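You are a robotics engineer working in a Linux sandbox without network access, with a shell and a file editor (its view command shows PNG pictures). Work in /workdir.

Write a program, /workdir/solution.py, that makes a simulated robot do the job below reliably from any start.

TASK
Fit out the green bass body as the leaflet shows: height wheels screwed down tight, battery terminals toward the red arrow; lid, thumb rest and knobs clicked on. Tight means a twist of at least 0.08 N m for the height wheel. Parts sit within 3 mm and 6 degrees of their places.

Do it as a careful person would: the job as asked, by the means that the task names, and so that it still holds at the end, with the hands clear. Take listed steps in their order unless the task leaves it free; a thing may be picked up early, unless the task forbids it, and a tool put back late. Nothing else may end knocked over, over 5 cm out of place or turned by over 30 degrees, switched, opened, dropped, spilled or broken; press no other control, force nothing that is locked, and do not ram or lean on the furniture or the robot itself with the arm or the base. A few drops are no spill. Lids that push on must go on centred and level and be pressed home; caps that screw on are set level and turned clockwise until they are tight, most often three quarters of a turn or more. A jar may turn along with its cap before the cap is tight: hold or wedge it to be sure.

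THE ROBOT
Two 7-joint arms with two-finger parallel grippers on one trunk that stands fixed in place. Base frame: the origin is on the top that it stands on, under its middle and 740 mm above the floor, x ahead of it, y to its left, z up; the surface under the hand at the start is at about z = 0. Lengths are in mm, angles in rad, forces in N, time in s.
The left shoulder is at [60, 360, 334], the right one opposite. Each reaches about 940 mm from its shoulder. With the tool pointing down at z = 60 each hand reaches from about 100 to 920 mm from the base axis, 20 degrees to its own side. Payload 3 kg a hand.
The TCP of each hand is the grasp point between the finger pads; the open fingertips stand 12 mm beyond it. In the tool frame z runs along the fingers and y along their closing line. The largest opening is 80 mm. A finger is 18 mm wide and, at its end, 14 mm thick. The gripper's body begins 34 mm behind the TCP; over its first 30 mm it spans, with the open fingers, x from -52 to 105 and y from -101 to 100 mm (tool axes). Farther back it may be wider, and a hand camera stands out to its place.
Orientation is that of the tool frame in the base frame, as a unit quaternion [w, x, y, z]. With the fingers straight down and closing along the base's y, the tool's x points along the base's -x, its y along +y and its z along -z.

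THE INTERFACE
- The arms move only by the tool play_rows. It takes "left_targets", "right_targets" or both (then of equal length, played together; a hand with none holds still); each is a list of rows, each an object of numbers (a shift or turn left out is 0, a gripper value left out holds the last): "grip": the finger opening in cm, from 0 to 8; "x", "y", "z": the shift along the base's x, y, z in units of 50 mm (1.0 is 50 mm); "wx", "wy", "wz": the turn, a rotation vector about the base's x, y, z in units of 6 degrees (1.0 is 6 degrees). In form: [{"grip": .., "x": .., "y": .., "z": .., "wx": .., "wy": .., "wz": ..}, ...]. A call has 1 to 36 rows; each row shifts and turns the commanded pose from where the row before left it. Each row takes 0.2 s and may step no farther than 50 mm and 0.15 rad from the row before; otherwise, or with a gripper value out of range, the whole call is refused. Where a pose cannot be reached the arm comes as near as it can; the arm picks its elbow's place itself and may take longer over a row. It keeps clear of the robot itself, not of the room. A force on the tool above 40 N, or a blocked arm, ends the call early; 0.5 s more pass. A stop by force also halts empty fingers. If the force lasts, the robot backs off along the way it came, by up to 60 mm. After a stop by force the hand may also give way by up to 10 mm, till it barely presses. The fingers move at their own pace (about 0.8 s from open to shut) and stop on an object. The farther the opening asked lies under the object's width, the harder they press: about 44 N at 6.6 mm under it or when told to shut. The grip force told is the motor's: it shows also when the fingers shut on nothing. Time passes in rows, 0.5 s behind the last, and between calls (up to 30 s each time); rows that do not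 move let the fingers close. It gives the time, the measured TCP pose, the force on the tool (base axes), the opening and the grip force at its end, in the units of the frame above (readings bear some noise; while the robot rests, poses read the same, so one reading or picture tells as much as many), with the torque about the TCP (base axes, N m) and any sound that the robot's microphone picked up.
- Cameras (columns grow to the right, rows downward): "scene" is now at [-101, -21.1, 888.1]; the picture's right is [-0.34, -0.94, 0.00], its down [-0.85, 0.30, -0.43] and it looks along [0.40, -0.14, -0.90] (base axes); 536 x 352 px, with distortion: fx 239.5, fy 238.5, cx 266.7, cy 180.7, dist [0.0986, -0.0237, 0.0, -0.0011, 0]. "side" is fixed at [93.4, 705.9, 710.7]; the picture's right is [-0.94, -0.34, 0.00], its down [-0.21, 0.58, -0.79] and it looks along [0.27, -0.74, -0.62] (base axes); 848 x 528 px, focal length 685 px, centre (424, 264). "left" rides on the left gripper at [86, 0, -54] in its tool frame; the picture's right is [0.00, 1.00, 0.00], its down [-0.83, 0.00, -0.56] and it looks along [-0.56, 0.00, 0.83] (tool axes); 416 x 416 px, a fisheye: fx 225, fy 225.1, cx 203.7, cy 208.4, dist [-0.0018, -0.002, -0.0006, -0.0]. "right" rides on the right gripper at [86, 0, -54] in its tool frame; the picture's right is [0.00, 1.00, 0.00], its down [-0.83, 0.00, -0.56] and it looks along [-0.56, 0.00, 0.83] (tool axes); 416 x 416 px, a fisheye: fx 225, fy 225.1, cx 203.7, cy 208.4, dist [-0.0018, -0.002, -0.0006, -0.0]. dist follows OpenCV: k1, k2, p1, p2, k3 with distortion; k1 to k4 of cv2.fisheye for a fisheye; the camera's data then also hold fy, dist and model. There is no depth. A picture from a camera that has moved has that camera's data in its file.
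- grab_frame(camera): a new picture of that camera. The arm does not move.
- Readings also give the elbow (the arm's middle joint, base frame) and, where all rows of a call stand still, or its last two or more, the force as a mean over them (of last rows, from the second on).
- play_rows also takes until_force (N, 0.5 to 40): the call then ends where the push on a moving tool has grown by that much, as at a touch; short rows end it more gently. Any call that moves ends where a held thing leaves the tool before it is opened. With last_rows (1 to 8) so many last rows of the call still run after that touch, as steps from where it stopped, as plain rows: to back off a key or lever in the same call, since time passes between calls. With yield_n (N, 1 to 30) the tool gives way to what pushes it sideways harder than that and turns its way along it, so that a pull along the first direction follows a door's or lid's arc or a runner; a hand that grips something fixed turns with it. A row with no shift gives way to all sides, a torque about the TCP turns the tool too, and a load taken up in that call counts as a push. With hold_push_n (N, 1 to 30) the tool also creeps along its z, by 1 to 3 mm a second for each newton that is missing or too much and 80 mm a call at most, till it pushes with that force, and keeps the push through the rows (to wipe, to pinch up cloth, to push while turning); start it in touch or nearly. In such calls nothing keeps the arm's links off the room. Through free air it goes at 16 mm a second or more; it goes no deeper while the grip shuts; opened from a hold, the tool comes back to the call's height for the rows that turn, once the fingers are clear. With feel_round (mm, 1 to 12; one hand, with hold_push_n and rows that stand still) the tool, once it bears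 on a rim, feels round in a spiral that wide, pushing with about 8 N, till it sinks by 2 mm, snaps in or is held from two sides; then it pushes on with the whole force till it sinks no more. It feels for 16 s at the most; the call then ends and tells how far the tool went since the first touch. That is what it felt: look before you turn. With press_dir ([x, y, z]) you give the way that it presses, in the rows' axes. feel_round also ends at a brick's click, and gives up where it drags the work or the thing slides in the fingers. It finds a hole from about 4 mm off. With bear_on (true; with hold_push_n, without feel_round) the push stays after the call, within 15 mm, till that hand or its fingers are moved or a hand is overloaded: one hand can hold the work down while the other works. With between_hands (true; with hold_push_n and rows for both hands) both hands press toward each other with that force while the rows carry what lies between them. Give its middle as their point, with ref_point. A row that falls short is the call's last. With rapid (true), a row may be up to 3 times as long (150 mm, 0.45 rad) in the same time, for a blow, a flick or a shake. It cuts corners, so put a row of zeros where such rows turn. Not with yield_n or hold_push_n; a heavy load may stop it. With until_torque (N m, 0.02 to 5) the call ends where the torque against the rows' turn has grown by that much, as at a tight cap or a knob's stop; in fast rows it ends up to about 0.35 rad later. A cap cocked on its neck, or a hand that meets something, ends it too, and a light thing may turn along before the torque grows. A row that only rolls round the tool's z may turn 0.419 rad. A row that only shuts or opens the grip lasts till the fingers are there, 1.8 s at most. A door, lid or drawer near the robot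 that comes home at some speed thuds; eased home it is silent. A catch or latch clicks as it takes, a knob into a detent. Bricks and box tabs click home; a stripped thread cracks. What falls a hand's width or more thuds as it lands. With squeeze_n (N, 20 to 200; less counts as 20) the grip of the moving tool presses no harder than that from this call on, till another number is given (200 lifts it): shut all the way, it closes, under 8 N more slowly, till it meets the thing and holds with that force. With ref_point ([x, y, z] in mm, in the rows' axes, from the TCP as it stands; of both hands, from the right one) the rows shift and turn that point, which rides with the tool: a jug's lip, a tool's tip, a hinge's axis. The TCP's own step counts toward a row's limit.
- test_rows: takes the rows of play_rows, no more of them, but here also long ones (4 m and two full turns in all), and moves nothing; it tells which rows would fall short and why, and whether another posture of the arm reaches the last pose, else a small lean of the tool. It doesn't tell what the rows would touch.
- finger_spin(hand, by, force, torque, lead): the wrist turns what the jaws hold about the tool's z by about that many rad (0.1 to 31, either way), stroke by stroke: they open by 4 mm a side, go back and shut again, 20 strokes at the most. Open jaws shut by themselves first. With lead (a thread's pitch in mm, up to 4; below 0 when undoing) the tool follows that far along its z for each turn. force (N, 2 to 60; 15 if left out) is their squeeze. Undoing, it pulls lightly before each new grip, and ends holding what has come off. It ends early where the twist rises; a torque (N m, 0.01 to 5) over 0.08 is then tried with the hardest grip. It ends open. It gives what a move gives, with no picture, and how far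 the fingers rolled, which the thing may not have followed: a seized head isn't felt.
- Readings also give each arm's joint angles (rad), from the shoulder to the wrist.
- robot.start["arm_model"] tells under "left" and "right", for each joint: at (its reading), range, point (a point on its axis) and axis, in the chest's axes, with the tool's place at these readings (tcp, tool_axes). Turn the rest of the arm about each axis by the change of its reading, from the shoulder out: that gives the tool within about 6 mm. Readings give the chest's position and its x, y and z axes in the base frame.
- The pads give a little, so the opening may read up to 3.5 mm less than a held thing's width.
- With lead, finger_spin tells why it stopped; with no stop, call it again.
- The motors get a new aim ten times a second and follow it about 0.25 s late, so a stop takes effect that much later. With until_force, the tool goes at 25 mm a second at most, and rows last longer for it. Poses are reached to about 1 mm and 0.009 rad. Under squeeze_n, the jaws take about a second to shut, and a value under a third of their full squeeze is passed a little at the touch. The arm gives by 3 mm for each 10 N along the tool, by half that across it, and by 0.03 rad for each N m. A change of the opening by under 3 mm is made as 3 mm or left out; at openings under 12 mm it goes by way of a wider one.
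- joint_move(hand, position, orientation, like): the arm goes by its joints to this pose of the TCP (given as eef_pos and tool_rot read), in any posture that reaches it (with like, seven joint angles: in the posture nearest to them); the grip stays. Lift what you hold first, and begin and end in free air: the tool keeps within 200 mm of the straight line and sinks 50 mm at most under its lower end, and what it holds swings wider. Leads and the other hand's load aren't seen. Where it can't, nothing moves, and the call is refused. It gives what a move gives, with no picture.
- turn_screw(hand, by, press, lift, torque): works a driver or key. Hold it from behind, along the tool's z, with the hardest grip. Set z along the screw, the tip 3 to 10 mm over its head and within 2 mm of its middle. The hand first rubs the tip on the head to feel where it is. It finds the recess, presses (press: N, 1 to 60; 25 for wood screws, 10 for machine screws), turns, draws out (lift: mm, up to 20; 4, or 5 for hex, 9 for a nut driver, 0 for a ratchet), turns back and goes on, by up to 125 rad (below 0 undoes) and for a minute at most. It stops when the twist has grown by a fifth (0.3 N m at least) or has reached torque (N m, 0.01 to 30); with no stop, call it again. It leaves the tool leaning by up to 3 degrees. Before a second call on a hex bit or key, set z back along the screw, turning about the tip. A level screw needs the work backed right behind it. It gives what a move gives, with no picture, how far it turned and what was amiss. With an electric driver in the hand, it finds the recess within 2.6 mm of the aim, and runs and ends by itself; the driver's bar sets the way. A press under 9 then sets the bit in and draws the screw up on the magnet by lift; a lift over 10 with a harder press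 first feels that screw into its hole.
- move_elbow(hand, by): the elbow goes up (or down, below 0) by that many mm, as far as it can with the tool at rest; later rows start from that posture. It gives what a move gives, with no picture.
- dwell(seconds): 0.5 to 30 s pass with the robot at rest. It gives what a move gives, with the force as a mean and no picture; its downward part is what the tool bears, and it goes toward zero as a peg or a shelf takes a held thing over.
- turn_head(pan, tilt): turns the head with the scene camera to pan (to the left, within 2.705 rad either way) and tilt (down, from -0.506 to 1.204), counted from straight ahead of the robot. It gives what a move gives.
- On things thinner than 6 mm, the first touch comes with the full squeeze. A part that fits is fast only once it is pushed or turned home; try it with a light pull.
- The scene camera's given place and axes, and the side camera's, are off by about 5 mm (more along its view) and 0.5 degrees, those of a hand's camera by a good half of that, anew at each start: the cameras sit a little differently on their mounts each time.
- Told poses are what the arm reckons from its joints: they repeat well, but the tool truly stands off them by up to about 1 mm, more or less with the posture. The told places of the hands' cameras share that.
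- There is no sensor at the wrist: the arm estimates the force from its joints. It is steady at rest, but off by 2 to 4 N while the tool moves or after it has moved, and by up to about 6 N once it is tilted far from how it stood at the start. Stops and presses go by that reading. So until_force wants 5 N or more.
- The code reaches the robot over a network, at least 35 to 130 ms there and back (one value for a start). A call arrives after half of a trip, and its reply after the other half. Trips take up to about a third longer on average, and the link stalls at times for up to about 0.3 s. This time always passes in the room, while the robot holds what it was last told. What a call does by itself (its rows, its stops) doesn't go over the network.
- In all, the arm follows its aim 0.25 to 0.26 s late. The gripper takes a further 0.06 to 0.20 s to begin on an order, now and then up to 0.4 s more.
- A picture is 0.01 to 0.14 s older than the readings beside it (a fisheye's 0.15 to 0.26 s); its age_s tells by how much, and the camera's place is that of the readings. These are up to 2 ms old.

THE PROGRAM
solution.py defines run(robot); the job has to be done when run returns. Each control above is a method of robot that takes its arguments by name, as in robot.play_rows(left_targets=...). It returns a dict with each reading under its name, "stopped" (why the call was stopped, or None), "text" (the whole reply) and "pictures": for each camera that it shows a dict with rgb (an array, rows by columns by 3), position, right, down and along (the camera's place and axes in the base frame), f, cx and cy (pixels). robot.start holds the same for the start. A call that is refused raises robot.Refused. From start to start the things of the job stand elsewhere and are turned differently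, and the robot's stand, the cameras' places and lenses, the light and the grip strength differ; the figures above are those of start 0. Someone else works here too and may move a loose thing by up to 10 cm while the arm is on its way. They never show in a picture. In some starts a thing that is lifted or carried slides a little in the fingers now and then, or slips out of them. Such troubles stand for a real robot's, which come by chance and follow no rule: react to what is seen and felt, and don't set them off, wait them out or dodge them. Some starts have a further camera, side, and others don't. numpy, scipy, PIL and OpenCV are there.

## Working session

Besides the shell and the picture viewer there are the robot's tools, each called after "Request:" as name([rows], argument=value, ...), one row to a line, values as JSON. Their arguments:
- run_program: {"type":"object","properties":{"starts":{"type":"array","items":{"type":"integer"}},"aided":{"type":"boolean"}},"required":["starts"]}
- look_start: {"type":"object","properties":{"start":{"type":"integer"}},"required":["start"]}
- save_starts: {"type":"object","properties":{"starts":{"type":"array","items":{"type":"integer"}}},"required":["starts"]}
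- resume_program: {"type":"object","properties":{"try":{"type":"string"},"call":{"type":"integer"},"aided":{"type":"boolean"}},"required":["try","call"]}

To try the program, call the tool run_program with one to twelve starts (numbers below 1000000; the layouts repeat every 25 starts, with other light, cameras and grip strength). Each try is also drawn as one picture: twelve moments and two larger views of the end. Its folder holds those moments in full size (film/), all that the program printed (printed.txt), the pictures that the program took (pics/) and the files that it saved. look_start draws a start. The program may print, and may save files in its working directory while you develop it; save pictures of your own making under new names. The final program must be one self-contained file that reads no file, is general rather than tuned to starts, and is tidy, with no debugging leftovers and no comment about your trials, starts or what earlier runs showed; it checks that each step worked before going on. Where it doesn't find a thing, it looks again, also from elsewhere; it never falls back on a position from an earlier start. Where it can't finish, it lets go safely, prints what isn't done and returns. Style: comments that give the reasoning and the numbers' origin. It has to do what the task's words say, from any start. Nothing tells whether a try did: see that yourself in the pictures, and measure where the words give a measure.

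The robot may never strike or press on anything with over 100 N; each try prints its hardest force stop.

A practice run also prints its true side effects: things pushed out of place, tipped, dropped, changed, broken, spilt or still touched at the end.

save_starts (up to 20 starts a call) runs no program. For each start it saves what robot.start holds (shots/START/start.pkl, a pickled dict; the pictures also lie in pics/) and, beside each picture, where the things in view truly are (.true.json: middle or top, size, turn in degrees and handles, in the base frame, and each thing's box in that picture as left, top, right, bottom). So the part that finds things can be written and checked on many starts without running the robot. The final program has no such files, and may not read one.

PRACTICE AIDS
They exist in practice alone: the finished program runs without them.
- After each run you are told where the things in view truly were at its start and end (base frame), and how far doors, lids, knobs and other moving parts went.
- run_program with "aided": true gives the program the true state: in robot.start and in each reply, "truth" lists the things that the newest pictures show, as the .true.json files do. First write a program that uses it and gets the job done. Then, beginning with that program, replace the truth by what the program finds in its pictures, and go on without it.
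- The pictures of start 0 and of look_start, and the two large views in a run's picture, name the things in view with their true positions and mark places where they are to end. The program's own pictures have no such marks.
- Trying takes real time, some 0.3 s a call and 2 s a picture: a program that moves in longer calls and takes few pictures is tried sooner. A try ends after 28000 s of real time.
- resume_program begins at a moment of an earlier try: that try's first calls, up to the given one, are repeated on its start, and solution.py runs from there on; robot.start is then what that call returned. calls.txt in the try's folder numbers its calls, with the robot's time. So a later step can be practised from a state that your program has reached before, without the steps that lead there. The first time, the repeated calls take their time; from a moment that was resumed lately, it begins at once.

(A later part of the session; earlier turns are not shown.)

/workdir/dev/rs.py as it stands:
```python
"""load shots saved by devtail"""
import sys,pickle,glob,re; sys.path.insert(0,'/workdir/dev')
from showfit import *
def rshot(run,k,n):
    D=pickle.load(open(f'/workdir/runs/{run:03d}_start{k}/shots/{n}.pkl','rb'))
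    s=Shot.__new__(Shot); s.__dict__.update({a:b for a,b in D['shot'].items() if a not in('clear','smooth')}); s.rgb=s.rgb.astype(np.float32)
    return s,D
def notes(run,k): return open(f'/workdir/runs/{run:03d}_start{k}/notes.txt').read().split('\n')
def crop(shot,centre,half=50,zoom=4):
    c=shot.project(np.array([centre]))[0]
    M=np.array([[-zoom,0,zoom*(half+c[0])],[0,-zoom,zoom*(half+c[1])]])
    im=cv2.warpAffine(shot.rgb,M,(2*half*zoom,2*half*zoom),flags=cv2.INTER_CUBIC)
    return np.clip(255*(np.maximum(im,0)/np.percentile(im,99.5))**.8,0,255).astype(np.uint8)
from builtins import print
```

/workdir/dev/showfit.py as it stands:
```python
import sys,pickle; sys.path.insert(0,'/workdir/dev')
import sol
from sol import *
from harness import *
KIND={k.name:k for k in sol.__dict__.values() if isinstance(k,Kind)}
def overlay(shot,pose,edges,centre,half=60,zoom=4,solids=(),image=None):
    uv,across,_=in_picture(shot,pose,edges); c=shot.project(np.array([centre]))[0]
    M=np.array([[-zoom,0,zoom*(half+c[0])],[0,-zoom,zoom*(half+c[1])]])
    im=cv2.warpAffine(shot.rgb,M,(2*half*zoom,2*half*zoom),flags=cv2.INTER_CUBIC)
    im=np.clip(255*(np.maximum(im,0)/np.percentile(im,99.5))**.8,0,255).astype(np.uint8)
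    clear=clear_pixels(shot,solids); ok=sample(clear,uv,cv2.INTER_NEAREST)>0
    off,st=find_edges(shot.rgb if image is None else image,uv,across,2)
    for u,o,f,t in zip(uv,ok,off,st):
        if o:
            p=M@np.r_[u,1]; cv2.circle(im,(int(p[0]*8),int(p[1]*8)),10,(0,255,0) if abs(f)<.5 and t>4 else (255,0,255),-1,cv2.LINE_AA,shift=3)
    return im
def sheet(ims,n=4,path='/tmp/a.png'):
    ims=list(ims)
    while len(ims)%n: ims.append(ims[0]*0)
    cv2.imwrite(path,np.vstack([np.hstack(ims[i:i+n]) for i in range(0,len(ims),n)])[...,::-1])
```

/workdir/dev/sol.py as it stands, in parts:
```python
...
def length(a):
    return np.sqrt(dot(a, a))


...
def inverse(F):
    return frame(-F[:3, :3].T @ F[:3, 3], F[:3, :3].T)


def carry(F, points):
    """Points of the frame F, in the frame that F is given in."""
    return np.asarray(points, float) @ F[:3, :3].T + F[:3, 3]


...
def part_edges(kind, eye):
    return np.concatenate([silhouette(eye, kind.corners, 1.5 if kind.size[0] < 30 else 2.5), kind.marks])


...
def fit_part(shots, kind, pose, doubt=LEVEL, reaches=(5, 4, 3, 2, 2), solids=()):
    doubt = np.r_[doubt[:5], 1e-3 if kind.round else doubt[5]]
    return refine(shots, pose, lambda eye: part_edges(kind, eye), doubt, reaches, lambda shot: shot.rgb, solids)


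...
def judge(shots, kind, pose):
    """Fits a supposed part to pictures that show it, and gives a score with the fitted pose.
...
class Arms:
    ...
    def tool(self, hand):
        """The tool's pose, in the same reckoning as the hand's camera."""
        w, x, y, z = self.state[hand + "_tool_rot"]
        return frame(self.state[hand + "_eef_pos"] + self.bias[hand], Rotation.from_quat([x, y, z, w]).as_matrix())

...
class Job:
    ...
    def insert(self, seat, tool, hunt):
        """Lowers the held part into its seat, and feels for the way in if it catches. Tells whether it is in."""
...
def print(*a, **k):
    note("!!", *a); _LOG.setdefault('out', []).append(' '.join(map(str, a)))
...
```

View /tmp/a.png

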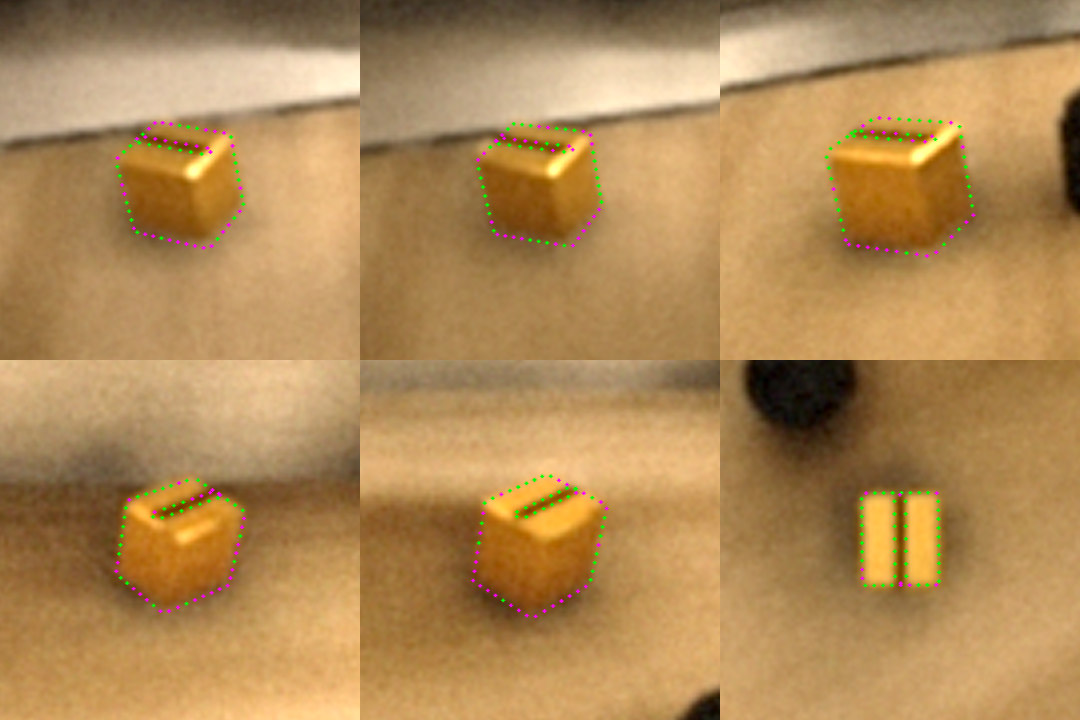

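```bash
cd /workdir; grep -n "== " runs/020_start56/notes.txt | awk '{printf "%s %s %s %s | ", $1,$2,$5,$6}'; echo; grep -nE "plan |!!|dragged|\] set " runs/020_start56/notes.txt | cut -c1-170 | sed -n '12,75p'
```

```text
1:[96 t=160 0 pad | 10:[121 t=190 1 pad | 104:[331 t=539 2 pickup | 113:[355 t=567 3 pickup | 122:[380 t=596 4 height | 135:[415 t=752 5 height | 148:[450 t=906 6 bridge | 157:[477 t=938 7 saddle | 168:[500 t=963 8 saddle | 178:[529 t=1000 9 saddle | 188:[560 t=1038 10 saddle | 213:[612 t=1114 11 thumb | 227:[647 t=1152 12 tailpiece | 237:[673 t=1182 13 battery | 247:[703 t=1221 14 lid | 257:[736 t=1257 15 black | 271:[791 t=1330 16 black | 288:[848 t=1407 17 chrome | 301:[880 t=1445 18 chrome | 
32:[161 t=238 s32] plan pad [ 193. -225.] right awkward cost 6.9 yaw -48 lean -25 open 46
37:[174 t=271 s32] !! pad: joint_move was refused: it found no way there; nothing moved
38:[175 t=272 s32] plan pad [ 193. -225.] left awkward cost 7.7 yaw 132 lean 10 open 46
43:[189 t=305 s32] !! pad: joint_move was refused: it found no way there; nothing moved
44:[189 t=305 s32] plan pad [ 193. -225.] right awkward cost 6.8 yaw 132 lean -12 open 46
49:[201 t=321 s32] !! pad: joint_move was refused: it found no way there; nothing moved
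50:[202 t=322 s32] plan pad [ 193. -225.] right awkward cost 7.5 yaw 132 lean -25 open 46
55:[208 t=342 s32] !! pad: joint_move was refused: it found no way there; nothing moved
56:[208 t=342 s32] plan pad [ 193. -225.] left awkward cost 7.9 yaw 132 lean -25 open 46
61:[219 t=372 s32] !! pad: joint_move was refused: it found no way there; nothing moved
62:[219 t=372 s32] plan pad [ 193. -225.] left awkward cost 4.7 yaw 132 lean -25 open 46
64:[223 t=375 s33] !! pad: the left arm can't get down to the pad that way
65:[223 t=375 s33] plan pad [ 193. -225.] right awkward cost 5.6 yaw -48 lean 19 open 46
67:[233 t=390 s34] !! pad: the right arm can't get down to the pad that way
68:[233 t=390 s34] plan pad [ 194. -224.] left plain cost 4.4 yaw -49 lean -0 open 46
73:[246 t=407 s34] !! pad: joint_move was refused: it found no way there; nothing moved
74:[246 t=407 s34] plan pad [ 194. -224.] left awkward cost 5.7 yaw -49 lean 19 open 46
76:[251 t=413 s35] !! pad: the left arm can't get down to the pad that way
77:[251 t=413 s35] plan pad [ 194. -225.] right awkward cost 6.7 yaw -48 lean -25 open 46
82:[264 t=431 s35] !! pad: joint_move was refused: it found no way there; nothing moved
83:[265 t=432 s35] plan pad [ 194. -225.] right drag [34. -9.  0.] cost 5.5 yaw -15 lean -20 open 0
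85:[277 t=461 s37] dragged pad 1.56 [33.81 -9.06  0.  ] [22.11 -5.93 -0.01] -0.72
86:[277 t=461 s37] plan pad [ 216. -229.] left plain cost 3.6 yaw 131 lean 0 open 46
91:[290 t=479 s37] !! pad: joint_move was refused: it found no way there; nothing moved
92:[290 t=479 s37] plan pad [ 216. -229.] left awkward cost 4.0 yaw 131 lean 0 open 46
95:[301 t=498 s38] set [ 325.47 -190.97] 0.25
96:[303 t=501 s38] plan pad [ 315. -223.] right plain cost 1.3 yaw 71 lean -0 open 46
105:[331 t=539 s42] plan pickup [ 514. -234.] right plain cost 0.3 yaw 169 lean -0 open 52
114:[355 t=567 s47] plan pickup [ 604. -375.] right plain cost 0.4 yaw 154 lean -0 open 52
123:[380 t=596 s52] plan height wheel [424. 500.] left plain cost 0.4 yaw -45 lean -0 open 36
136:[415 t=752 s57] plan height wheel [316. 328.] right plain cost 1.4 yaw -75 lean 0 open 36
149:[450 t=906 s62] plan bridge [431. 350.] left plain cost 3.4 yaw 28 lean -0 open 40
158:[477 t=938 s67] plan saddle [524. 458.] left plain cost 1.2 yaw 83 lean 0 open 30
169:[500 t=963 s72] plan saddle [288. 400.] left plain cost 2.9 yaw 93 lean -0 open 30
179:[529 t=1000 s77] plan saddle [290. 366.] left plain cost 2.7 yaw 106 lean -0 open 30
189:[560 t=1038 s82] plan saddle [212. 472.] left awkward cost 3.8 yaw 55 lean -38 open 27
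191:[564 t=1043 s83] plan saddle [217. 469.] left awkward cost 3.5 yaw 59 lean -38 open 27
194:[575 t=1060 s84] set [335.93 559.47] -0.90
195:[577 t=1062 s84] plan saddle [335. 557.] left plain cost 0.6 yaw -31 lean 0 open 30
214:[612 t=1114 s90] plan thumb rest [435. 419.] left plain cost 0.3 yaw -9 lean -0 open 29
228:[647 t=1152 s95] plan tailpiece [653. 488.] left plain cost 1.6 yaw -13 lean 0 open 33
238:[673 t=1182 s100] plan battery [ 277. -320.] right plain cost 2.9 yaw -125 lean -0 open 40
248:[703 t=1221 s104] plan lid [ 367. -367.] right plain cost 0.8 yaw -38 lean -0 open 19
258:[736 t=1257 s109] plan black knob [445. 594.] left awkward cost 3.2 yaw 75 lean -0 open 33
261:[753 t=1288 s110] set [195.05  37.54] -0.70
262:[755 t=1290 s110] plan black knob [195.  37.] right plain cost 1.5 yaw 180 lean -0 open 33
272:[791 t=1330 s115] plan black knob [576. 381.] left awkward cost 3.2 yaw -75 lean 0 open 33
275:[808 t=1360 s116] set [ 474.56 -241.85] 0.98
276:[810 t=1363 s116] plan black knob [ 475. -243.] right plain cost 0.4 yaw 120 lean -0 open 33
289:[848 t=1407 s121] plan chrome knob [ 517. -369.] right plain cost 0.3 yaw 135 lean 0 open 33
302:[880 t=1445 s126] plan chrome knob [ 607. -170.] right awkward cost 3.8 yaw 90 lean 27 open 33
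304:[885 t=1451 s127] plan chrome knob [ 609. -166.] right awkward cost 4.0 yaw 90 lean 27 open 33
307:[896 t=1467 s128] set [ 614.74 -222.59] 1.66
308:[898 t=1469 s128] plan chrome knob [ 615. -223.] right plain cost 0.7 yaw 105 lean -0 open 33
```

```bash
cd /workdir; sed -n '122,292p' runs/020_start56/spy.txt | grep -E "REFUSED|test_rows" | sed "s/'orientation': \[[^]]*\], //; s/nothing moved//; s/joint_move {'hand': //" | cut -c1-330 | head -60
```

```text
127 REFUSED 'left', 'position': [227.37, -261.31, 79.59], 'like': [1.14, 0.65, 0.18, 1.84, -0.18, 0.67, 0.58]} it found no way there; 
129 REFUSED 'left', 'position': [227.37, -261.31, 79.59], 'like': [1.14, 0.65, 0.18, 1.84, -0.18, 0.67, 0.58]} it found no way there; 
131 REFUSED 'left', 'position': [227.37, -261.31, 79.59], 'like': [1.14, 0.65, 0.18, 1.84, -0.18, 0.67, 0.58]} it found no way there; 
132 REFUSED 'left', 'position': [216.88, -233.12, 74.6], 'like': [1.16, 0.58, 0.15, 1.97, -0.15, 0.6, 0.58]} it found no way there; 
136 t=206.2 test_rows {'left_targets': '4 rows {"x": 0.052, "y": -0.076, "z": -0.264, "wx": 0.002, "wy": 0.002, "wz": 0.003}'} ->  left hand would fall short: row 3, 4 (row 3: the arm would meet the robot's body; short by 14.0 mm and 0.0 rad; no clear posture reaches the last pose from here; it does with the tool turned by [-0.1
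146 t=220.5 test_rows {'right_targets': '4 rows {"x": 0.044, "y": -0.036, "z": -0.26, "wx": 0.002, "wy": 0.002, "wz": -0.017}'} ->  right hand would fall short: row 2, 3, 4 (row 2: the arm would meet the robot's body; short by 6.0 mm and 0.0 rad; no clear posture reaches the last pose from here; it does with the tool turned by [
147 REFUSED 'right', 'position': [180.14, -210.0, 71.31], 'like': [1.57, 0.38, -0.03, 2.74, 2.43, -0.48, -0.05]} it found no way there; 
148 REFUSED 'right', 'position': [180.14, -210.0, 96.31], 'like': [1.65, 0.29, -0.14, 2.75, 2.54, -0.53, -0.21]} it found no way there; 
150 REFUSED 'right', 'position': [180.14, -210.0, 71.31], 'like': [1.57, 0.38, -0.03, 2.74, 2.43, -0.48, -0.05]} it found no way there; 
151 REFUSED 'right', 'position': [180.14, -210.0, 96.31], 'like': [1.65, 0.29, -0.14, 2.75, 2.54, -0.53, -0.21]} it found no way there; 
161 t=238.4 test_rows {'left_targets': '4 rows {"x": 0.058, "y": -0.08, "z": -0.252, "wx": -0.0, "wy": -0.0, "wz": 0.021}'} ->  left hand would fall short: row 4 (row 4: the arm would meet the robot's body; short by 7.0 mm and 0.0 rad; no clear posture reaches the last pose from here; it does with the tool turned by [-0.192, -0.
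168 REFUSED 'right', 'position': [228.01, -265.55, 71.82], 'like': [-0.14, 0.36, 0.06, 2.74, -2.48, -0.46, -3.04]} it found no way there; 
169 REFUSED 'right', 'position': [228.01, -265.55, 96.82], 'like': [-0.13, 0.26, 0.08, 2.75, -2.55, -0.52, -2.93]} it found no way there; 
173 REFUSED 'right', 'position': [228.01, -265.55, 71.82], 'like': [-0.14, 0.36, 0.06, 2.74, -2.48, -0.46, -3.04]} it found no way there; 
174 REFUSED 'right', 'position': [228.01, -265.55, 96.82], 'like': [-0.13, 0.26, 0.08, 2.75, -2.55, -0.52, -2.93]} it found no way there; 
183 REFUSED 'left', 'position': [220.86, -255.66, 72.71], 'like': [1.15, 0.7, 0.16, 1.72, -0.04, 0.88, -2.67]} it found no way there; 
185 REFUSED 'left', 'position': [220.86, -255.66, 72.71], 'like': [1.15, 0.7, 0.16, 1.72, -0.04, 0.88, -2.67]} it found no way there; 
187 REFUSED 'left', 'position': [220.86, -255.66, 72.71], 'like': [1.15, 0.7, 0.16, 1.72, -0.04, 0.88, -2.67]} it found no way there; 
189 REFUSED 'left', 'position': [220.86, -255.66, 72.71], 'like': [1.15, 0.7, 0.16, 1.72, -0.04, 0.88, -2.67]} it found no way there; 
196 REFUSED 'right', 'position': [164.77, -194.68, 73.59], 'like': [1.33, 0.2, 0.08, 2.8, 2.56, -0.33, -3.46]} it found no way there; 
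197 REFUSED 'right', 'position': [164.77, -194.68, 98.59], 'like': [1.1, 0.12, 0.29, 2.8, 2.63, -0.41, -3.56]} it found no way there; 
200 REFUSED 'right', 'position': [164.77, -194.68, 73.59], 'like': [1.33, 0.2, 0.08, 2.8, 2.56, -0.33, -3.46]} it found no way there; 
201 REFUSED 'right', 'position': [164.77, -194.68, 98.59], 'like': [1.1, 0.12, 0.29, 2.8, 2.63, -0.41, -3.56]} it found no way there; 
203 REFUSED 'right', 'position': [180.54, -212.35, 71.9], 'like': [1.61, 0.35, -0.09, 2.76, 2.46, -0.44, -3.25]} it found no way there; 
204 REFUSED 'right', 'position': [180.54, -212.35, 96.9], 'like': [1.59, 0.25, -0.1, 2.77, 2.52, -0.51, -3.35]} it found no way there; 
206 REFUSED 'right', 'position': [180.54, -212.35, 71.9], 'like': [1.61, 0.35, -0.09, 2.76, 2.46, -0.44, -3.25]} it found no way there; 
208 REFUSED 'right', 'position': [180.54, -212.35, 71.9], 'like': [1.61, 0.35, -0.09, 2.76, 2.46, -0.44, -3.25]} it found no way there; 
215 REFUSED 'left', 'position': [181.18, -211.19, 71.06], 'like': [1.18, 0.52, 0.11, 2.16, -1.31, 0.24, -1.47]} it found no way there; 
216 REFUSED 'left', 'position': [181.18, -211.19, 96.06], 'like': [1.18, 0.45, 0.11, 2.2, -1.19, 0.24, -1.57]} it found no way there; 
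218 REFUSED 'left', 'position': [181.18, -211.19, 71.06], 'like': [1.18, 0.52, 0.11, 2.16, -1.31, 0.24, -1.47]} it found no way there; 
219 REFUSED 'left', 'position': [181.18, -211.19, 96.06], 'like': [1.18, 0.45, 0.11, 2.2, -1.19, 0.24, -1.57]} it found no way there; 
223 t=375.2 test_rows {'left_targets': '4 rows {"x": 0.062, "y": -0.07, "z": -0.256, "wz": 0.007}'} ->  left hand would fall short: row 4 (row 4: the arm would meet the robot's body; short by 7.0 mm and 0.0 rad; no clear posture reaches the last pose from here; it does with the tool turned by [-0.192, -0.175, 0.0] rad about the 
233 t=389.6 test_rows {'right_targets': '4 rows {"x": 0.06, "y": -0.046, "z": -0.262, "wx": 0.002, "wy": 0.003, "wz": -0.028}'} ->  right hand would fall short: row 2, 3, 4 (row 2: the arm would meet the robot's body; short by 9.0 mm and 0.0 rad; no clear posture reaches the last pose from here; it does with the tool turned by [
241 REFUSED 'left', 'position': [227.7, -261.83, 79.32], 'like': [1.29, 0.64, 0.02, 1.84, -0.02, 0.67, 0.47]} it found no way there; 
243 REFUSED 'left', 'position': [227.7, -261.83, 79.32], 'like': [1.29, 0.64, 0.02, 1.84, -0.02, 0.67, 0.47]} it found no way there; 
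245 REFUSED 'left', 'position': [227.7, -261.83, 79.32], 'like': [1.29, 0.64, 0.02, 1.84, -0.02, 0.67, 0.47]} it found no way there; 
246 REFUSED 'left', 'position': [227.7, -261.83, 139.32], 'like': [1.39, 0.53, -0.09, 1.85, 0.07, 0.77, 0.42]} it found no way there; 
251 t=412.8 test_rows {'left_targets': '4 rows {"x": 0.046, "y": -0.07, "z": -0.262, "wx": 0.003, "wy": 0.002, "wz": 0.026}'} ->  left hand would fall short: row 3, 4 (row 3: the arm would meet the robot's body; short by 14.0 mm and 0.0 rad; no clear posture reaches the last pose from here; it does with the tool turned by [-0.15
258 REFUSED 'right', 'position': [229.05, -266.08, 71.74], 'like': [-0.14, 0.36, 0.06, 2.74, -2.48, -0.46, -3.04]} it found no way there; 
259 REFUSED 'right', 'position': [229.05, -266.08, 96.74], 'like': [-0.13, 0.27, 0.07, 2.75, -2.55, -0.53, -2.93]} it found no way there; 
263 REFUSED 'right', 'position': [229.05, -266.08, 71.74], 'like': [-0.14, 0.36, 0.06, 2.74, -2.48, -0.46, -3.04]} it found no way there; 
264 REFUSED 'right', 'position': [229.05, -266.08, 96.74], 'like': [-0.13, 0.27, 0.07, 2.75, -2.55, -0.53, -2.93]} it found no way there; 
269 t=449.6 test_rows {'right_targets': '6 rows {"x": -0.076, "y": 0.04, "z": -0.26, "wx": 0.001, "wy": -0.0, "wz": 0.004}'} ->  every row is in reach
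284 REFUSED 'left', 'position': [196.75, -207.4, 94.48], 'like': [1.16, 0.48, 0.17, 2.09, -0.14, 0.59, -2.57]} it found no way there; 
286 REFUSED 'left', 'position': [196.75, -207.4, 94.48], 'like': [1.16, 0.48, 0.17, 2.09, -0.14, 0.59, -2.57]} it found no way there; 
288 REFUSED 'left', 'position': [196.75, -207.4, 94.48], 'like': [1.16, 0.48, 0.17, 2.09, -0.14, 0.59, -2.57]} it found no way there; 
290 REFUSED 'left', 'position': [196.75, -207.4, 94.48], 'like': [1.16, 0.48, 0.17, 2.09, -0.14, 0.59, -2.57]} it found no way there; 
```

```bash
cd /workdir; cat runs/0*/spy.txt | grep test_rows | grep -v "every row is in reach" | sed 's/.*-> *//' | sed -E 's/[-0-9.]+/N/g' | sort | uniq -c | sort -rn | head -20 | cut -c1-400; cat /tmp/j4.py
```

```text
      7 left hand would fall short: row N, N (row N: the arm would meet the robot's body; short by N mm and N rad; no clear posture reaches the last pose from here; it does with the tool turned by [N, N, N] rad about the base axes)
      7 left hand would fall short: row N (row N: the arm would meet the robot's body; short by N mm and N rad; no clear posture reaches the last pose from here; it does with the tool turned by [N, N, N] rad about the base axes)
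      4 left hand would fall short: row N, N, N (row N: the arm would meet the robot's body; short by N mm and N rad; no clear posture reaches the last pose from here; it does with the tool turned by [N, N, N] rad about the base axes)
      3 right hand would fall short: row N, N, N, N, N, N, N, N, N, N, N, N, N, N, N, N, N (row N: the arm would meet the robot's body; short by N mm and N rad; no clear posture reaches the last pose from here)
      3 right hand would fall short: row N, N, N (row N: the arm would meet the robot's body; short by N mm and N rad; no clear posture reaches the last pose from here; it does with the tool turned by [N, N, N] rad about the base axes)
      3 left hand would fall short: row N, N, N (row N: joint N at its end (N is at the shoulder); short by N mm and N rad; another posture of the arm reaches the last pose)
      2 left hand would fall short: row N, N, N (row N: the arm would meet the robot's body; short by N mm and N rad; another posture of the arm reaches the last pose)
      1 right hand would fall short: row N, N, N, N, N, N, N, N, N, N, N, N, N, N, N, N, N, N, N, N (row N: the arm would meet the robot's body; short by N mm and N rad; no clear posture reaches the last pose from here)
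      1 right hand would fall short: row N, N, N, N, N, N, N, N, N, N, N, N, N, N, N, N, N, N, N (row N: the arm would meet the robot's body; short by N mm and N rad; no clear posture reaches the last pose from here)
      1 right hand would fall short: row N, N, N, N, N, N, N, N, N, N, N, N, N, N, N, N, N, N, N (row N: joint N, N at its end (N is at the shoulder); short by N mm and N rad; no clear posture reaches the last pose from here; it does with the tool turned by [N, N, N] rad about the base axes)
      1 right hand would fall short: row N, N, N, N, N, N, N, N, N, N, N, N, N, N, N, N, N, N (row N: the arm would meet the robot's body; short by N mm and N rad; no clear posture reaches the last pose from here)
      1 right hand would fall short: row N, N, N, N, N, N, N, N, N (row N: the arm would meet the robot's body; short by N mm and N rad; no clear posture reaches the last pose from here)
      1 right hand would fall short: row N, N, N, N, N, N, N, N (row N: the arm would meet the robot's body; short by N mm and N rad; no clear posture reaches the last pose from here; it does with the tool turned by [N, N, N] rad about the base axes)
      1 right hand would fall short: row N, N (row N: the arm would meet the robot's body; short by N mm and N rad; no clear posture reaches the last pose from here; it does with the tool turned by [N, N, N] rad about the base axes)
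      1 right hand would fall short: row N, N (row N: the arm would meet the other arm; short by N mm and N rad; no clear posture reaches the last pose from here; it does with the tool turned by [N, N, N] rad about the base axes)
      1 right hand would fall short: row N (row N: the arm would meet the robot's body; short by N mm and N rad; no clear posture reaches the last pose from here; it does with the tool turned by [N, N, N] rad about the base axes)
      1 right hand would fall short: row N (row N: joint N at its end (N is at the shoulder); short by N mm and N rad; another posture of the arm reaches the last pose)
      1 left hand would fall short: row N, N, N, N, N, N, N, N, N, N, N, N, N, N, N, N, N, N, N, N, N, N, N, N, N, N (row N: the arm would meet the robot's body; short by N mm and N rad; no clear posture reaches the last pose from here)
      1 left hand would fall short: row N, N, N, N, N, N, N, N, N, N, N, N, N, N, N, N, N, N, N, N, N, N, N, N (row N: the arm would meet the other arm; short by N mm and N rad; no clear posture reaches the last pose from here)
      1 left hand would fall short: row N, N, N, N, N, N, N, N, N, N, N, N, N, N, N, N, N, N, N, N, N, N (row N: the arm would meet the robot's body; short by N mm and N rad; no clear posture reaches the last pose from here)
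import sys; sys.path.insert(0,'/workdir/dev')
from rs import *
import ast
rows={}
for k in range(25,37):
    for l in open(f'/workdir/runs/013_start{k}/spy.txt'):
        if 'joint_move' not in l: continue
        d=ast.literal_eval(l[l.index('{'):l.index('}')+1]); ref='REFUSED' in l
        key=(d['hand'],tuple(np.round(d['like'],1)))
        rows[key]=rows.get(key,True) and ref
R=[]
for (h,q),ref in rows.items():
    tools,links=arm_shape(h,np.array(q)); P=np.vstack([links[0,5:],carry(tools[0],COARSE_HAND[:,:3])]); r=np.r_[ARM_RADII[5:],COARSE_HAND[:,3]]
    o=SHOULDER[OTHER[h]]; m=SHOULDER[h]
    base=lambda s:(np.minimum(rod_gap(P,s*[1,1,0],s*[1,1,0]+90*UP,82),rod_gap(P,s*[1,1,0],s,60))-r).min()
    post=(np.minimum(rod_gap(P,(-8,0,110),(-100,0,888),28),box_gap(P,(-130,-25,82),(73,25,113)))-r).min()
    c,s=arm_spheres(OTHER[h],PARKED[OTHER[h]]); oth=(cdist(np.vstack([links[0,2:5],P]),c)-s-np.r_[ARM_RADII[2:5],r][:,None]).min()
    R.append((ref,h=='left',base(o),post,base(m),oth,*q))
R=np.array(R)
for name,i in (('other base',2),('post',3),('own base',4),('other arm',5)):
    bins=[-99,10,20,30,40,50,60,70,80,100,130,999]
    print(name,' '.join(f'{a}:{int(((R[:,i]>=a)&(R[:,i]<b)&(R[:,0]>0)).sum())}/{int(((R[:,i]>=a)&(R[:,i]<b)).sum())}' for a,b in zip(bins,bins[1:])))
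X=R[(R[:,0]>0)&(R[:,2]>70)&(R[:,3]>45)&(R[:,5]>60)]; print(len(X),'of',R[:,0].sum()); print(X[:25,1:].round(1))
import collections
C=collections.defaultdict(list)
for (h,q),ref in rows.items():
    tools,links=arm_shape(h,np.array(q)); P=np.vstack([links[0,2:],carry(tools[0],COARSE_HAND[:,:3])]); r=np.r_[ARM_RADII[2:],COARSE_HAND[:,3]]
    c,s=arm_spheres(OTHER[h],PARKED[OTHER[h]]); G=cdist(P,c)-s-r[:,None]
    if G.min()<80:
        i,j=np.unravel_index(G.argmin(),G.shape); C[h,int(j),ref].append(round(G.min()))
for k in sorted(C): print(k,len(C[k]),np.percentile(C[k],[0,25,50,75,100]))
```

```bash
cd /workdir; ls /tmp/*.py | tr '\n' ' '; grep -l _experiment /tmp/*.py dev/*.py; for f in $(grep -l _experiment /tmp/*.py | tail -2); do echo "--- $f"; cat $f | head -50; done; ls runs/020_start56 | head -20
```

```text
/tmp/an.py /tmp/b1.py /tmp/b2.py /tmp/c1.py /tmp/e1.py /tmp/h1.py /tmp/h2.py /tmp/h3.py /tmp/j1.py /tmp/j2.py /tmp/j3.py /tmp/j4.py /tmp/jm.py /tmp/k1.py /tmp/k2.py /tmp/k3.py /tmp/k4.py /tmp/m.py /tmp/p.py /tmp/p2.py /tmp/prof.py /tmp/r.py /tmp/s1.py /tmp/t.py /tmp/t1.py /tmp/t2.py /tmp/t3.py /tmp/v.py /tmp/v1.py /tmp/v2.py /tmp/v3.py /tmp/v4.py /tmp/e1.py
dev/devtail.py
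dev/sol.py
--- /tmp/e1.py
def _experiment(robot):
    st=pickle.load(open('/workdir/runs/013_start25/state0.pkl','rb'))
    room=Room(); room.body=st['room']; room.leaflet=st['leaflet']; arms=Arms(robot,room); h='right'
    def go(like):
        goal=arm_shape(h,like)[0][0]; x,y,z,w=Rotation.from_matrix(goal[:3,:3]).as_quat().tolist()
        try:
            r=arms.call("joint_move",hand=h,position=goal[:3,3].tolist(),orientation=[w,x,y,z],like=like.tolist())
            _print('ok tilt',round(float(np.arccos(-goal[2,2])),2),'dq',np.abs(arms.joints(h)-like).max().round(2),'z',goal[2,3].round(),r['stopped'],arms.opening(h),r['time_s'])
        except NoWay as e: _print('REFUSED tilt',round(float(np.arccos(-goal[2,2])),2))
    T=tool_at((420,-300,230),20); c,q0=arms.posture(h,[T],arms.joints(h),0); go(q0)
    for lean in (-20,-45,-75,0):
        c,q=arms.posture(h,[tool_at((420,-300,230),20,lean)],arms.joints(h),0); q is None or go(q)
    for w in (2.5,-2.5):
        c,q1=arms.posture(h,[tool_at((330,-300,200),20)],None,w); _print(c,q1)
        if q1 is None: continue
        way=np.linspace(q0,q1,40); _print('sway',sway(h,way),arms.way_is_clear(h,q0,q1),[round(sway(h,np.linspace(a,b,9)),2) for a,b in zip(np.linspace(q0,q1,6),np.linspace(q0,q1,6)[1:])])
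        if not arms.way_is_clear(h,q0,q1): continue
        for q in np.linspace(q0,q1,6)[1:]: go(q)
        go(q0)
        for q in np.linspace(arms.joints(h),q0,4)[1:]: go(q)
calls.txt
film
film.png
notes.txt
pics
printed.txt
shots
solution.py
spy.txt
state0.pkl
state1.pkl
state10.pkl
state11.pkl
state12.pkl
state13.pkl
state14.pkl
state15.pkl
state16.pkl
state17.pkl
state18.pkl
```

```bash
cd /workdir; sed -n '/== 11 /,/== 13 /p' runs/020_start56/notes.txt | cut -c1-260;  sed -n '/== 10 /,/== 11 /p' runs/020_start56/notes.txt | cut -c1-200; sed -n '664,670p' runs/020_start56/spy.txt | cut -c1-500
```

```text
[612 t=1114 s90] == 11 thumb rest things 19
[612 t=1114 s90] plan thumb rest [435. 419.] left plain cost 0.3 yaw -9 lean -0 open 29
[615 t=1117 s91] find_again thumb rest 1.66 [-0.44 -0.15] 0.16
[619 t=1120 s92] find_again thumb rest 1.41 [2.28 0.17] -0.14
[622 t=1124 s92] grip thumb rest 14.40 31.90
[630 t=1131 s94] TRUE-IN-HAND wooden thumb rest [ 2.34  0.19 -0.3 ] tilt 0
[630 t=1131 s94] body [-0.06  0.73 -0.04] 0.53
[632 t=1136 s94] down 6.50 [-0.73 -0.01] [0.8 0.4 1.7] True
[633 t=1139 s94] STOP play_rows left joints allow a turn about the tool's z of: [3.491, -3.84] | the left tool went since the first touch: [0.0, -0.8, -5.7] | stopped in row 1 (left hand): it sank and bears again, or is held from two sides; the commanded pose 
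[633 t=1139 s94] RESYNC [ 0.12 -2.14 -6.  ]
[634 t=1140 s94] down 0.40 [-2.24  0.19] [-0.2 -0.1  6.8] False
[641 t=1145 s94] press [(1.4, 7), (1.4, 9), (1.3, 12), (1.2, 17), (1.2, 20), (1.2, 23), (1.2, 25), (0.1, 28)] True
[642 t=1146 s94] in at [-2.14  0.1 ] yaw -89.54
[647 t=1152 s95] SEATED thumb rest [-0.01 -0.21 -0.07] -0.00 0.60
[647 t=1152 s95] == 12 tailpiece things 19
[647 t=1152 s95] plan tailpiece [653. 488.] left plain cost 1.6 yaw -13 lean 0 open 33
[652 t=1158 s96] find_again tailpiece 1.55 [ 0.01 -0.52] -0.21
[656 t=1161 s97] find_again tailpiece 1.62 [0.06 0.19] 0.04
[658 t=1163 s97] grip tailpiece 18.60 31.90
[666 t=1170 s99] body [-0.13 -0.1  -0.1 ] 0.31
[668 t=1177 s99] RESYNC [-0.47  0.33  1.18]
[668 t=1177 s99] down -0.32 [0.46 0.33] [ 0.7 -1.2  1.3] True
[668 t=1177 s99] in at [0.46 0.33] yaw 0.44
[673 t=1182 s100] SEATED tailpiece [ 0.58 -0.25 -0.52] 0.40 0.77
[673 t=1182 s100] == 13 battery things 19
[560 t=1038 s82] == 10 saddle things 19
[560 t=1038 s82] plan saddle [212. 472.] left awkward cost 3.8 yaw 55 lean -38 open 27
[564 t=1043 s83] find_again saddle 1.29 [5.94 0.08] 4.13
[564 t=1043 s83] plan saddle [217. 469.] left awkward cost 3.5 yaw 59 lean -38 open 27
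[567 t=1047 s84] find_again saddle 1.31 [ 0.15 -0.12] -0.22
[571 t=1052 s84] grip saddle 12.00 32.20
[575 t=1060 s84] set [335.93 559.47] -0.90
[577 t=1062 s84] plan saddle [335. 557.] left plain cost 0.6 yaw -31 lean 0 open 30
[582 t=1067 s85] find_again saddle 1.42 [-0.96  0.48] 1.23
[586 t=1070 s86] find_again saddle 1.45 [-0.42 -0.06] 1.13
[588 t=1073 s86] grip saddle 14.80 32.90
[596 t=1081 s88] body [-0.41 -0.25 -0.08] 0.49
[596 t=1081 s88] bridge [0.64 0.2  0.  ] 0.81
[598 t=1085 s88] down 6.37 [-0.34 -0.39] [0.7 0.  2. ] True
[599 t=1093 s88] STOP play_rows left joints allow a turn about the tool's z of: [4.887, -1.745] | the left tool went since the first touch: [-2.5, -1.1, -4.9] | stopped in row 1 (left hand): it sank a
[599 t=1093 s88] RESYNC [-2.14 -1.39 -4.7 ]
[600 t=1094 s88] down 1.67 [ 2.25 -1.27] [1.  0.  1.1] True
[603 t=1098 s89] body [-0.67 -0.21 -0.11] 0.50
[603 t=1098 s89] bridge [ 0.07 -0.61 -0.  ] 0.76
[605 t=1103 s89] down 5.66 [ 0.48 -0.13] [0.1 0.6 1.8] True
[606 t=1108 s89] STOP play_rows left joints allow a turn about the tool's z of: [4.887, -1.745] | the left tool went since the first touch: [0.6, 1.7, -3.9] | stopped in row 1 (left hand): it sank and
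[606 t=1108 s89] RESYNC [-0.07  1.05 -4.4 ]
[607 t=1110 s89] down 1.36 [0.06 1.06] [0.6 0.5 0. ] True
[607 t=1110 s89] in at [0.06 1.06] yaw 0.48
[612 t=1114 s90] SEATED saddle [1.28 1.31 0.02] 0.64 0.71
[612 t=1114 s90] == 11 thumb rest things 19
664 t=1168.8 test_rows {'left_targets': '7 rows {"x": -0.4, "y": -0.002}'} ->  every row is in reach
665 t=1170.0 dwell {'seconds': 0.6} -> pos [389.5, -361.1, 340.8] F [1.1, -0.6, 3.4] w 79.8 g 0.0 
666 t=1170.0 grab_frame {'camera': 'left'} ->  
667 t=1172.2 play_rows {'left_targets': '7 rows {"x": -0.3, "y": -0.002, "wx": -0.0, "wy": 0.0, "wz": 0.005}'} -> pos [374.5, 253.2, 82.0] F [1.0, -0.4, -0.3] w 18.6 g 31.9 left joints allow a turn about the tool's z of: [4.014, -1.571]
668 t=1177.0 play_rows {'left_targets': '20 rows {"z": -0.024}', 'until_force': 7} -> pos [374.0, 253.4, 59.3] F [0.7, -1.2, 1.3] w 18.6 g 31.9 left joints allow a turn about the tool's z of: [4.887, -2.618] | stops so far: 1, the hardest at 40 N | stopped in row 20 (left hand): the force on the tool passed its limit at 40 N (the readings are from after the stop); the commanded pose is now the measured one
669 t=1177.9 play_rows {'left_targets': '1 rows {"grip": 3.06}'} -> pos [374.0, 253.4, 59.2] F [1.3, -0.8, 0.1] w 30.8 g 0.0 left joints allow a turn about the tool's z of: [4.887, -2.618] | stops so far: 1, the hardest at 40 N
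670 t=1179.7 play_rows {'left_targets': '6 rows {"z": 0.208}'} -> pos [374.3, 253.4, 121.7] F [-0.3, -0.6, -0.6] w 30.8 g 0.1 left joints allow a turn about the tool's z of: [4.014, -2.443] | stops so far: 1, the hardest at 40 N
```

```bash
cd /workdir; cat > /tmp/d1.py <<'E'
import sys,re,glob
for d in sorted(glob.glob(f'/workdir/runs/{sys.argv[1]}_start*')):
    L=open(d+'/notes.txt').read().split('\n'); blocks=[]; 
    for l in L:
        if '] == ' in l: blocks.append([])
        if blocks: blocks[-1].append(l)
    for b in blocks:
        downs=[l for l in b if '] down ' in l]
        if len(downs)>1 or any('SLID' in l or 'TRUE-IN' in l for l in b):
            g=lambda key:[re.sub(r'\s+',' ',l.split('] ',1)[1]) for l in b if '] '+key in l]
            hand=[l for l in b if '] plan' in l][-1]
            print(d[-2:],b[0].split('] == ')[1].split(' things')[0],'L' if ' left ' in hand else 'R', '|',' '.join(x.split()[1] for x in g('down')),'|',g('in at'),[re.sub('find_again [a-z ]*','',x) for x in g('find_again')[-2:]],g('SLID'),g('TRUE-IN'),[re.sub('SEATED [a-z ]*','',x) for x in g('SEATED')])
E
python3 /tmp/d1.py 020
```

```text
50 2 pickup R | -0.14 | ['in at [-0.87 -0.35] yaw -0.01'] ['1.57 [0.3 0.25] -0.04', '1.62 [0.38 0.19] -0.06'] ['SLID pickup 1.99'] ['TRUE-IN-HAND soapbar pickup [-0.63 -0.01 2.42] tilt 1'] ['[0.45 0.03 0.52] 0.07 0.85']
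50 13 battery R | 0.25 | ['in at [0.17 0.35] yaw 90.02'] ['1.50 [-0. -0.55] 0.01', '1.49 [ 0.01 -0.04] 0.06'] [] ['TRUE-IN-HAND nine-volt battery [ 2.03 -1.23 0.64] tilt 0'] ['[ 0.07 -0.35 0.02] 0.76 0.54']
54 1 pad L | 0.24 | ['in at [ 0.12 -0.19] yaw 180.01'] ['1.67 [-1.26 0.58] -0.36', '1.71 [ 0.28 -0.13] 0.01'] [] ['TRUE-IN-HAND pickup pad [-0.14 0.85 -1.28] tilt 2'] ['[-0.38 0.36 -0.67] -0.50 0.82']
54 8 saddle R | 4.29 0.69 | ['in at [-2. -0.31] yaw -0.21'] ['1.26 [1.27 0.44] -0.57', '1.35 [ 0.05 -0.04] 0.18'] [] [] ['[-0.18 0.12 -0.03] 1.69 0.45']
54 13 battery R | 0.30 | ['in at [-0.1 -0.42] yaw 90.02'] ['1.35 [-1.44 -0.05] -0.57', '1.43 [0.26 0.16] -0.02'] [] ['TRUE-IN-HAND nine-volt battery [ 3.3 0.24 -0.72] tilt 0'] ['[0.82 0.23 0.27] -1.59 0.56']
54 17 chrome knob R | 6.90 -0.40 | ['in at [-0.83 -0.17] yaw 15.03'] ['1.54 [ 0.07 -0.45] 0.00', '1.54 [1.6 0.46] 0.00'] [] [] ['[-1.07 -0.48 0.14] -0.00 0.57']
55 3 pickup R | 5.63 -1.77 | ['in at [-2.53 0.27] yaw -0.03'] ['1.51 [-0.67 0.15] 0.00', '1.28 [-2.07 0.11] 0.24'] [] ['TRUE-IN-HAND soapbar pickup [ 4.42 1. -1.81] tilt 0', 'TRUE-IN-HAND soapbar pickup [ 1.55 1.35 -2.32] tilt 1'] ['[ 0.44 -0.21 0.54] -0.48 0.82']
55 4 height wheel L | 17.52 -0.38 | ['in at [-0.04 -0.26] yaw -105.19'] ['1.50 [0.04 0.76] -0.00', '1.55 [ 0.09 -0.19] -0.00'] [] [] ['[ 0.06 -0.16 0.11] -0.00 0.74']
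55 10 saddle L | 5.08 1.18 | ['in at [ 0.45 -0.87] yaw -0.60'] ['1.42 [0.63 0.55] -1.04', '1.42 [-0.06 0.09] 0.00'] [] [] ['[-0.21 -0.39 0.06] 1.71 0.73']
55 11 thumb rest L | 3.87 -0.23 | ['in at [-0.04 -0.56] yaw -90.46'] ['1.62 [-0.22 -0.27] 0.20', '1.52 [-0.2 0.05] -0.06'] [] [] ['[0.04 0.38 0.02] 0.44 0.54']
55 13 battery R | 1.29 | ['in at [ 0.33 -0.12] yaw 89.97'] ['1.36 [-2.43 0.76] 0.47', '1.41 [-1.09 -0.11] -0.01'] [] ['TRUE-IN-HAND nine-volt battery [ 3.19 -0.87 -1.49] tilt 0'] ['[ 1.23 -0.79 0.32] 0.92 0.52']
55 16 black knob R | 7.17 -0.63 | ['in at [ 0. -0.17] yaw -120.16'] ['1.43 [-1.39 -1.7 ] -0.00', '1.33 [0.07 0.19] -0.00'] [] [] ['[ 0.18 -0.65 -0.11] 0.00 0.39']
55 18 chrome knob R | 7.98 -1.72 | ['in at [-2.07 -0.09] yaw 14.87'] ['1.26 [-1.27 -0.53] 0.00', '1.24 [2.62 0.47] 0.00'] [] [] ['[-0.35 0.48 0.26] -0.00 0.54']
56 7 saddle L | -1.05 | ['in at [-0.24 0.18] yaw 0.33'] ['1.20 [0.08 0.18] -2.25', '1.32 [ 0. -0.07] 0.46'] ['SLID saddle 5.14'] [] ['[-0.01 0.26 -0.06] 0.14 0.65']
56 10 saddle L | 6.37 1.67 5.66 1.36 | ['in at [0.06 1.06] yaw 0.48'] ['1.42 [-0.96 0.48] 1.23', '1.45 [-0.42 -0.06] 1.13'] [] [] ['[1.28 1.31 0.02] 0.64 0.71']
56 11 thumb rest L | 6.50 0.40 | ['in at [-2.14 0.1 ] yaw -89.54'] ['1.66 [-0.44 -0.15] 0.16', '1.41 [2.28 0.17] -0.14'] [] ['TRUE-IN-HAND wooden thumb rest [ 2.34 0.19 -0.3 ] tilt 0'] ['[-0.01 -0.21 -0.07] -0.00 0.60']
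56 13 battery R | -0.36 | ['in at [-0.62 -0.12] yaw 90.11'] ['1.38 [-0.67 0.64] -0.56', '1.40 [ 0.1 -0.09] 0.25'] [] ['TRUE-IN-HAND nine-volt battery [ 3.81 -0.45 -0.01] tilt 0'] ['[-0.1 -0.34 0.27] 2.04 0.55']
56 16 black knob R | 7.69 -1.61 | ['in at [-1.15 0.13] yaw -119.99'] ['1.49 [0.85 0.24] 0.00', '1.25 [-0.62 1.31] -0.00'] [] [] ['[ 0.59 -0.36 -0.21] -0.00 0.44']
56 17 chrome knob R | 7.58 -1.02 | ['in at [-0.76 0.09] yaw -104.90'] ['1.24 [1.59 0.17] 0.00', '1.19 [-0. 0.48] -0.00'] [] [] ['[-0.35 0.04 -0.22] -0.00 0.55']
56 18 chrome knob R | 4.77 | ['in at [-1.32 -0.05] yaw 135.03'] ['1.40 [-0.12 -1.06] -0.00', '1.50 [-0.55 0.34] -0.00'] ['SLID chrome knob 1.33'] [] ['[ 0.34 -0.57 0.17] -0.00 0.54']
57 1 pad R | 0.01 | ['in at [ 0.54 -0.45] yaw -0.04'] ['1.70 [-0.03 -0.7 ] 0.04', '1.65 [-0.17 -0.04] -0.01'] [] ['TRUE-IN-HAND pickup pad [ 2.29 -0.75 0.37] tilt 0'] ['[-1.16 0.45 -0.59] 0.13 0.88']
57 3 pickup R | -0.92 | ['in at [-0.51 -0.22] yaw -0.05'] ['1.63 [0.51 0.34] -0.28', '1.60 [0.71 0.07] -0.18'] [] ['TRUE-IN-HAND soapbar pickup [ 2.05 0. -1.26] tilt 0', 'TRUE-IN-HAND soapbar pickup [ 2.34 -1.02 -1.22] tilt 0'] ['[-0.99 0.04 0.6 ] 0.00 0.82']
57 11 thumb rest R | 0.26 | ['in at [-0.51 -0.06] yaw 90.02'] ['1.14 [-1.79 1.17] 0.41', '1.27 [-0.01 -0.11] 0.00'] [] ['TRUE-IN-HAND wooden thumb rest [ 1.85 1.56 -0.22] tilt 0', 'TRUE-IN-HAND wooden thumb rest [2.18 1.57 0.18] tilt 0'] ['[-0.19 -0.25 0.14] -0.09 0.48']
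57 13 battery R | -0.33 | ['in at [-0.05 0.34] yaw 90.11'] ['1.29 [-0.69 0.69] -0.15', '1.32 [0.1 0.01] -0.06'] [] ['TRUE-IN-HAND nine-volt battery [ 3.36 1.12 -0.1 ] tilt 0'] ['[ 1.03 -1.45 0.35] 0.09 0.64']
57 15 black knob L | 7.22 -0.48 | ['in at [ 0.13 -0.26] yaw -135.45'] ['1.61 [-0.35 -0.36] -0.00', '1.46 [-0.01 0.19] -0.00'] [] [] ['[-0.1 0.43 0.03] -0.00 0.73']
57 17 chrome knob L | 10.08 0.38 | ['in at [ 2.92 -0.02] yaw -165.60'] ['1.41 [ 1.09 -0.29] -0.00', '1.48 [-0.12 -0.31] 0.00'] [] [] ['[-0.09 0.26 0.22] 0.00 0.54']
57 18 chrome knob L | 9.21 0.51 | ['in at [ 1.28 -0.23] yaw -75.49'] ['1.34 [-1.38 2.65] 0.00', '1.52 [-0.64 0.22] 0.00'] [] [] ['[0.47 0.75 0.36] -0.00 0.56']
61 13 battery R | -0.26 | ['in at [ 0.33 -0.11] yaw 90.20'] ['1.30 [ 0.58 -0.07] -0.06', '1.37 [0.01 0.32] 0.09'] [] ['TRUE-IN-HAND nine-volt battery [3.03 0.85 0.02] tilt 0'] ['[0.54 0.38 0.39] -0.31 0.49']
61 14 lid R | 0.23 | ['in at [-0.12 -0.47] yaw 90.20'] ['1.69 [ 0.35 -0.03] -0.24', '1.60 [ 0.06 -0.13] 0.19'] [] ['TRUE-IN-HAND battery lid [2.28 0.56 0.32] tilt 0'] ['[ 0.08 -0.05 -0.4 ] -0.39 0.90']
61 17 chrome knob R | -1.08 | ['in at [ 0.03 -0.09] yaw 149.87'] ['1.72 [ 0.13 -0.39] 0.00', '1.67 [ 0.21 -0.29] 0.00'] ['SLID chrome knob 2.88'] [] ['[ 0.37 -0.05 -0.17] 0.00 0.49']
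```

```bash
cd /workdir/dev; cat > /tmp/v1.py <<'E'
import sys; sys.path.insert(0,'/workdir/dev')
from rs import *
ims=[]
for k in (50,54,55,56,57,61):
  L=notes(20,k)
  for i,l in enumerate(L):
    if 'find_again' in l and 'find_again' in L[i-1] and 'grip' in L[i+1]:
        m=re.match(r'\[\d+ t=\d+ s(\d+)\] find_again (.*) ([\d.]+) \[ *(\S+) +(\S+) *\]',l); n=int(m[1]); kind=KIND[m[2]]; off=np.array([float(m[4]),float(m[5])])
        if np.hypot(*off)<1.0: continue
        s1,D1=rshot(20,k,n-1); s2,D=rshot(20,k,n)
        before=min([p for nm,p,seat in D['things'] if nm==kind.name and seat is None],key=lambda p:length(p[:2,3]-s2.tool[:2,3]))
        sc,pose=judge([s1,s2],kind,before)
        o1=fit_part([s1],kind,before); o2=fit_part([s2],kind,before)
        f=lambda p:(inverse(before)@p)[:2,3]
        print(k,n,kind.name,m[3],off,'| from before',round(sc,2),f(pose),'| s1',f(o1[0]),round(o1[1],2),'s2',f(o2[0]),round(o2[1],2))
        for s in (s1,s2): ims.append(overlay(s,before,part_edges(kind,carry(inverse(before),s.eye)),before[:3,3]+[0,0,8],half=int(max(30,kind.size[0]*1.1)),zoom=3)); ims[-1]=cv2.resize(ims[-1],(260,260),interpolation=cv2.INTER_AREA)
sheet(ims,4)
E
python3 /tmp/v1.py
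```

```text
50 114 chrome knob 1.62 [ 0.06 -1.22] | from before 1.51 [-0.1  -0.01] | s1 [ 0.02 -0.01] 0.5 s2 [-0.07 -1.39] 0.54
54 116 chrome knob 1.54 [1.6  0.46] | from before 1.58 [0.56 0.1 ] | s1 [ 0.05 -0.11] 0.46 s2 [1.43 0.53] 0.57
54 122 chrome knob 1.56 [-0.25 -1.14] | from before 1.53 [-0.26 -0.45] | s1 [-0.08 -0.09] 0.47 s2 [-0.46 -1.17] 0.54
55 55 pickup 1.28 [-2.07  0.11] | from before 1.42 [-0.32  0.06] | s1 [-0.  0.] 0.62 s2 [-1.53  0.1 ] 0.47
55 111 battery 1.41 [-1.09 -0.11] | from before 1.44 [ 0.04 -0.11] | s1 [-0.55 -0.01] 0.61 s2 [ 0.07 -0.24] 0.72
55 138 chrome knob 1.24 [2.62 0.47] | from before 1.4 [ 1.02 -0.22] | s1 [ 1.03 -0.18] 0.66 s2 [ 1.27 -0.26] 0.47
56 92 thumb rest 1.41 [2.28 0.17] | from before 1.62 [0.07 0.16] | s1 [0. 0.] 0.83 s2 [0.17 0.37] 0.75
56 118 black knob 1.25 [-0.62  1.31] | from before 1.28 [-0.02  0.08] | s1 [-0.  0.] 0.68 s2 [-0.82  1.43] 0.47
61 138 chrome knob 1.49 [-1.63 -0.74] | from before 1.48 [ 0.21 -0.31] | s1 [ 0.04 -0.06] 0.52 s2 [-0.49 -0.78] 0.43
```

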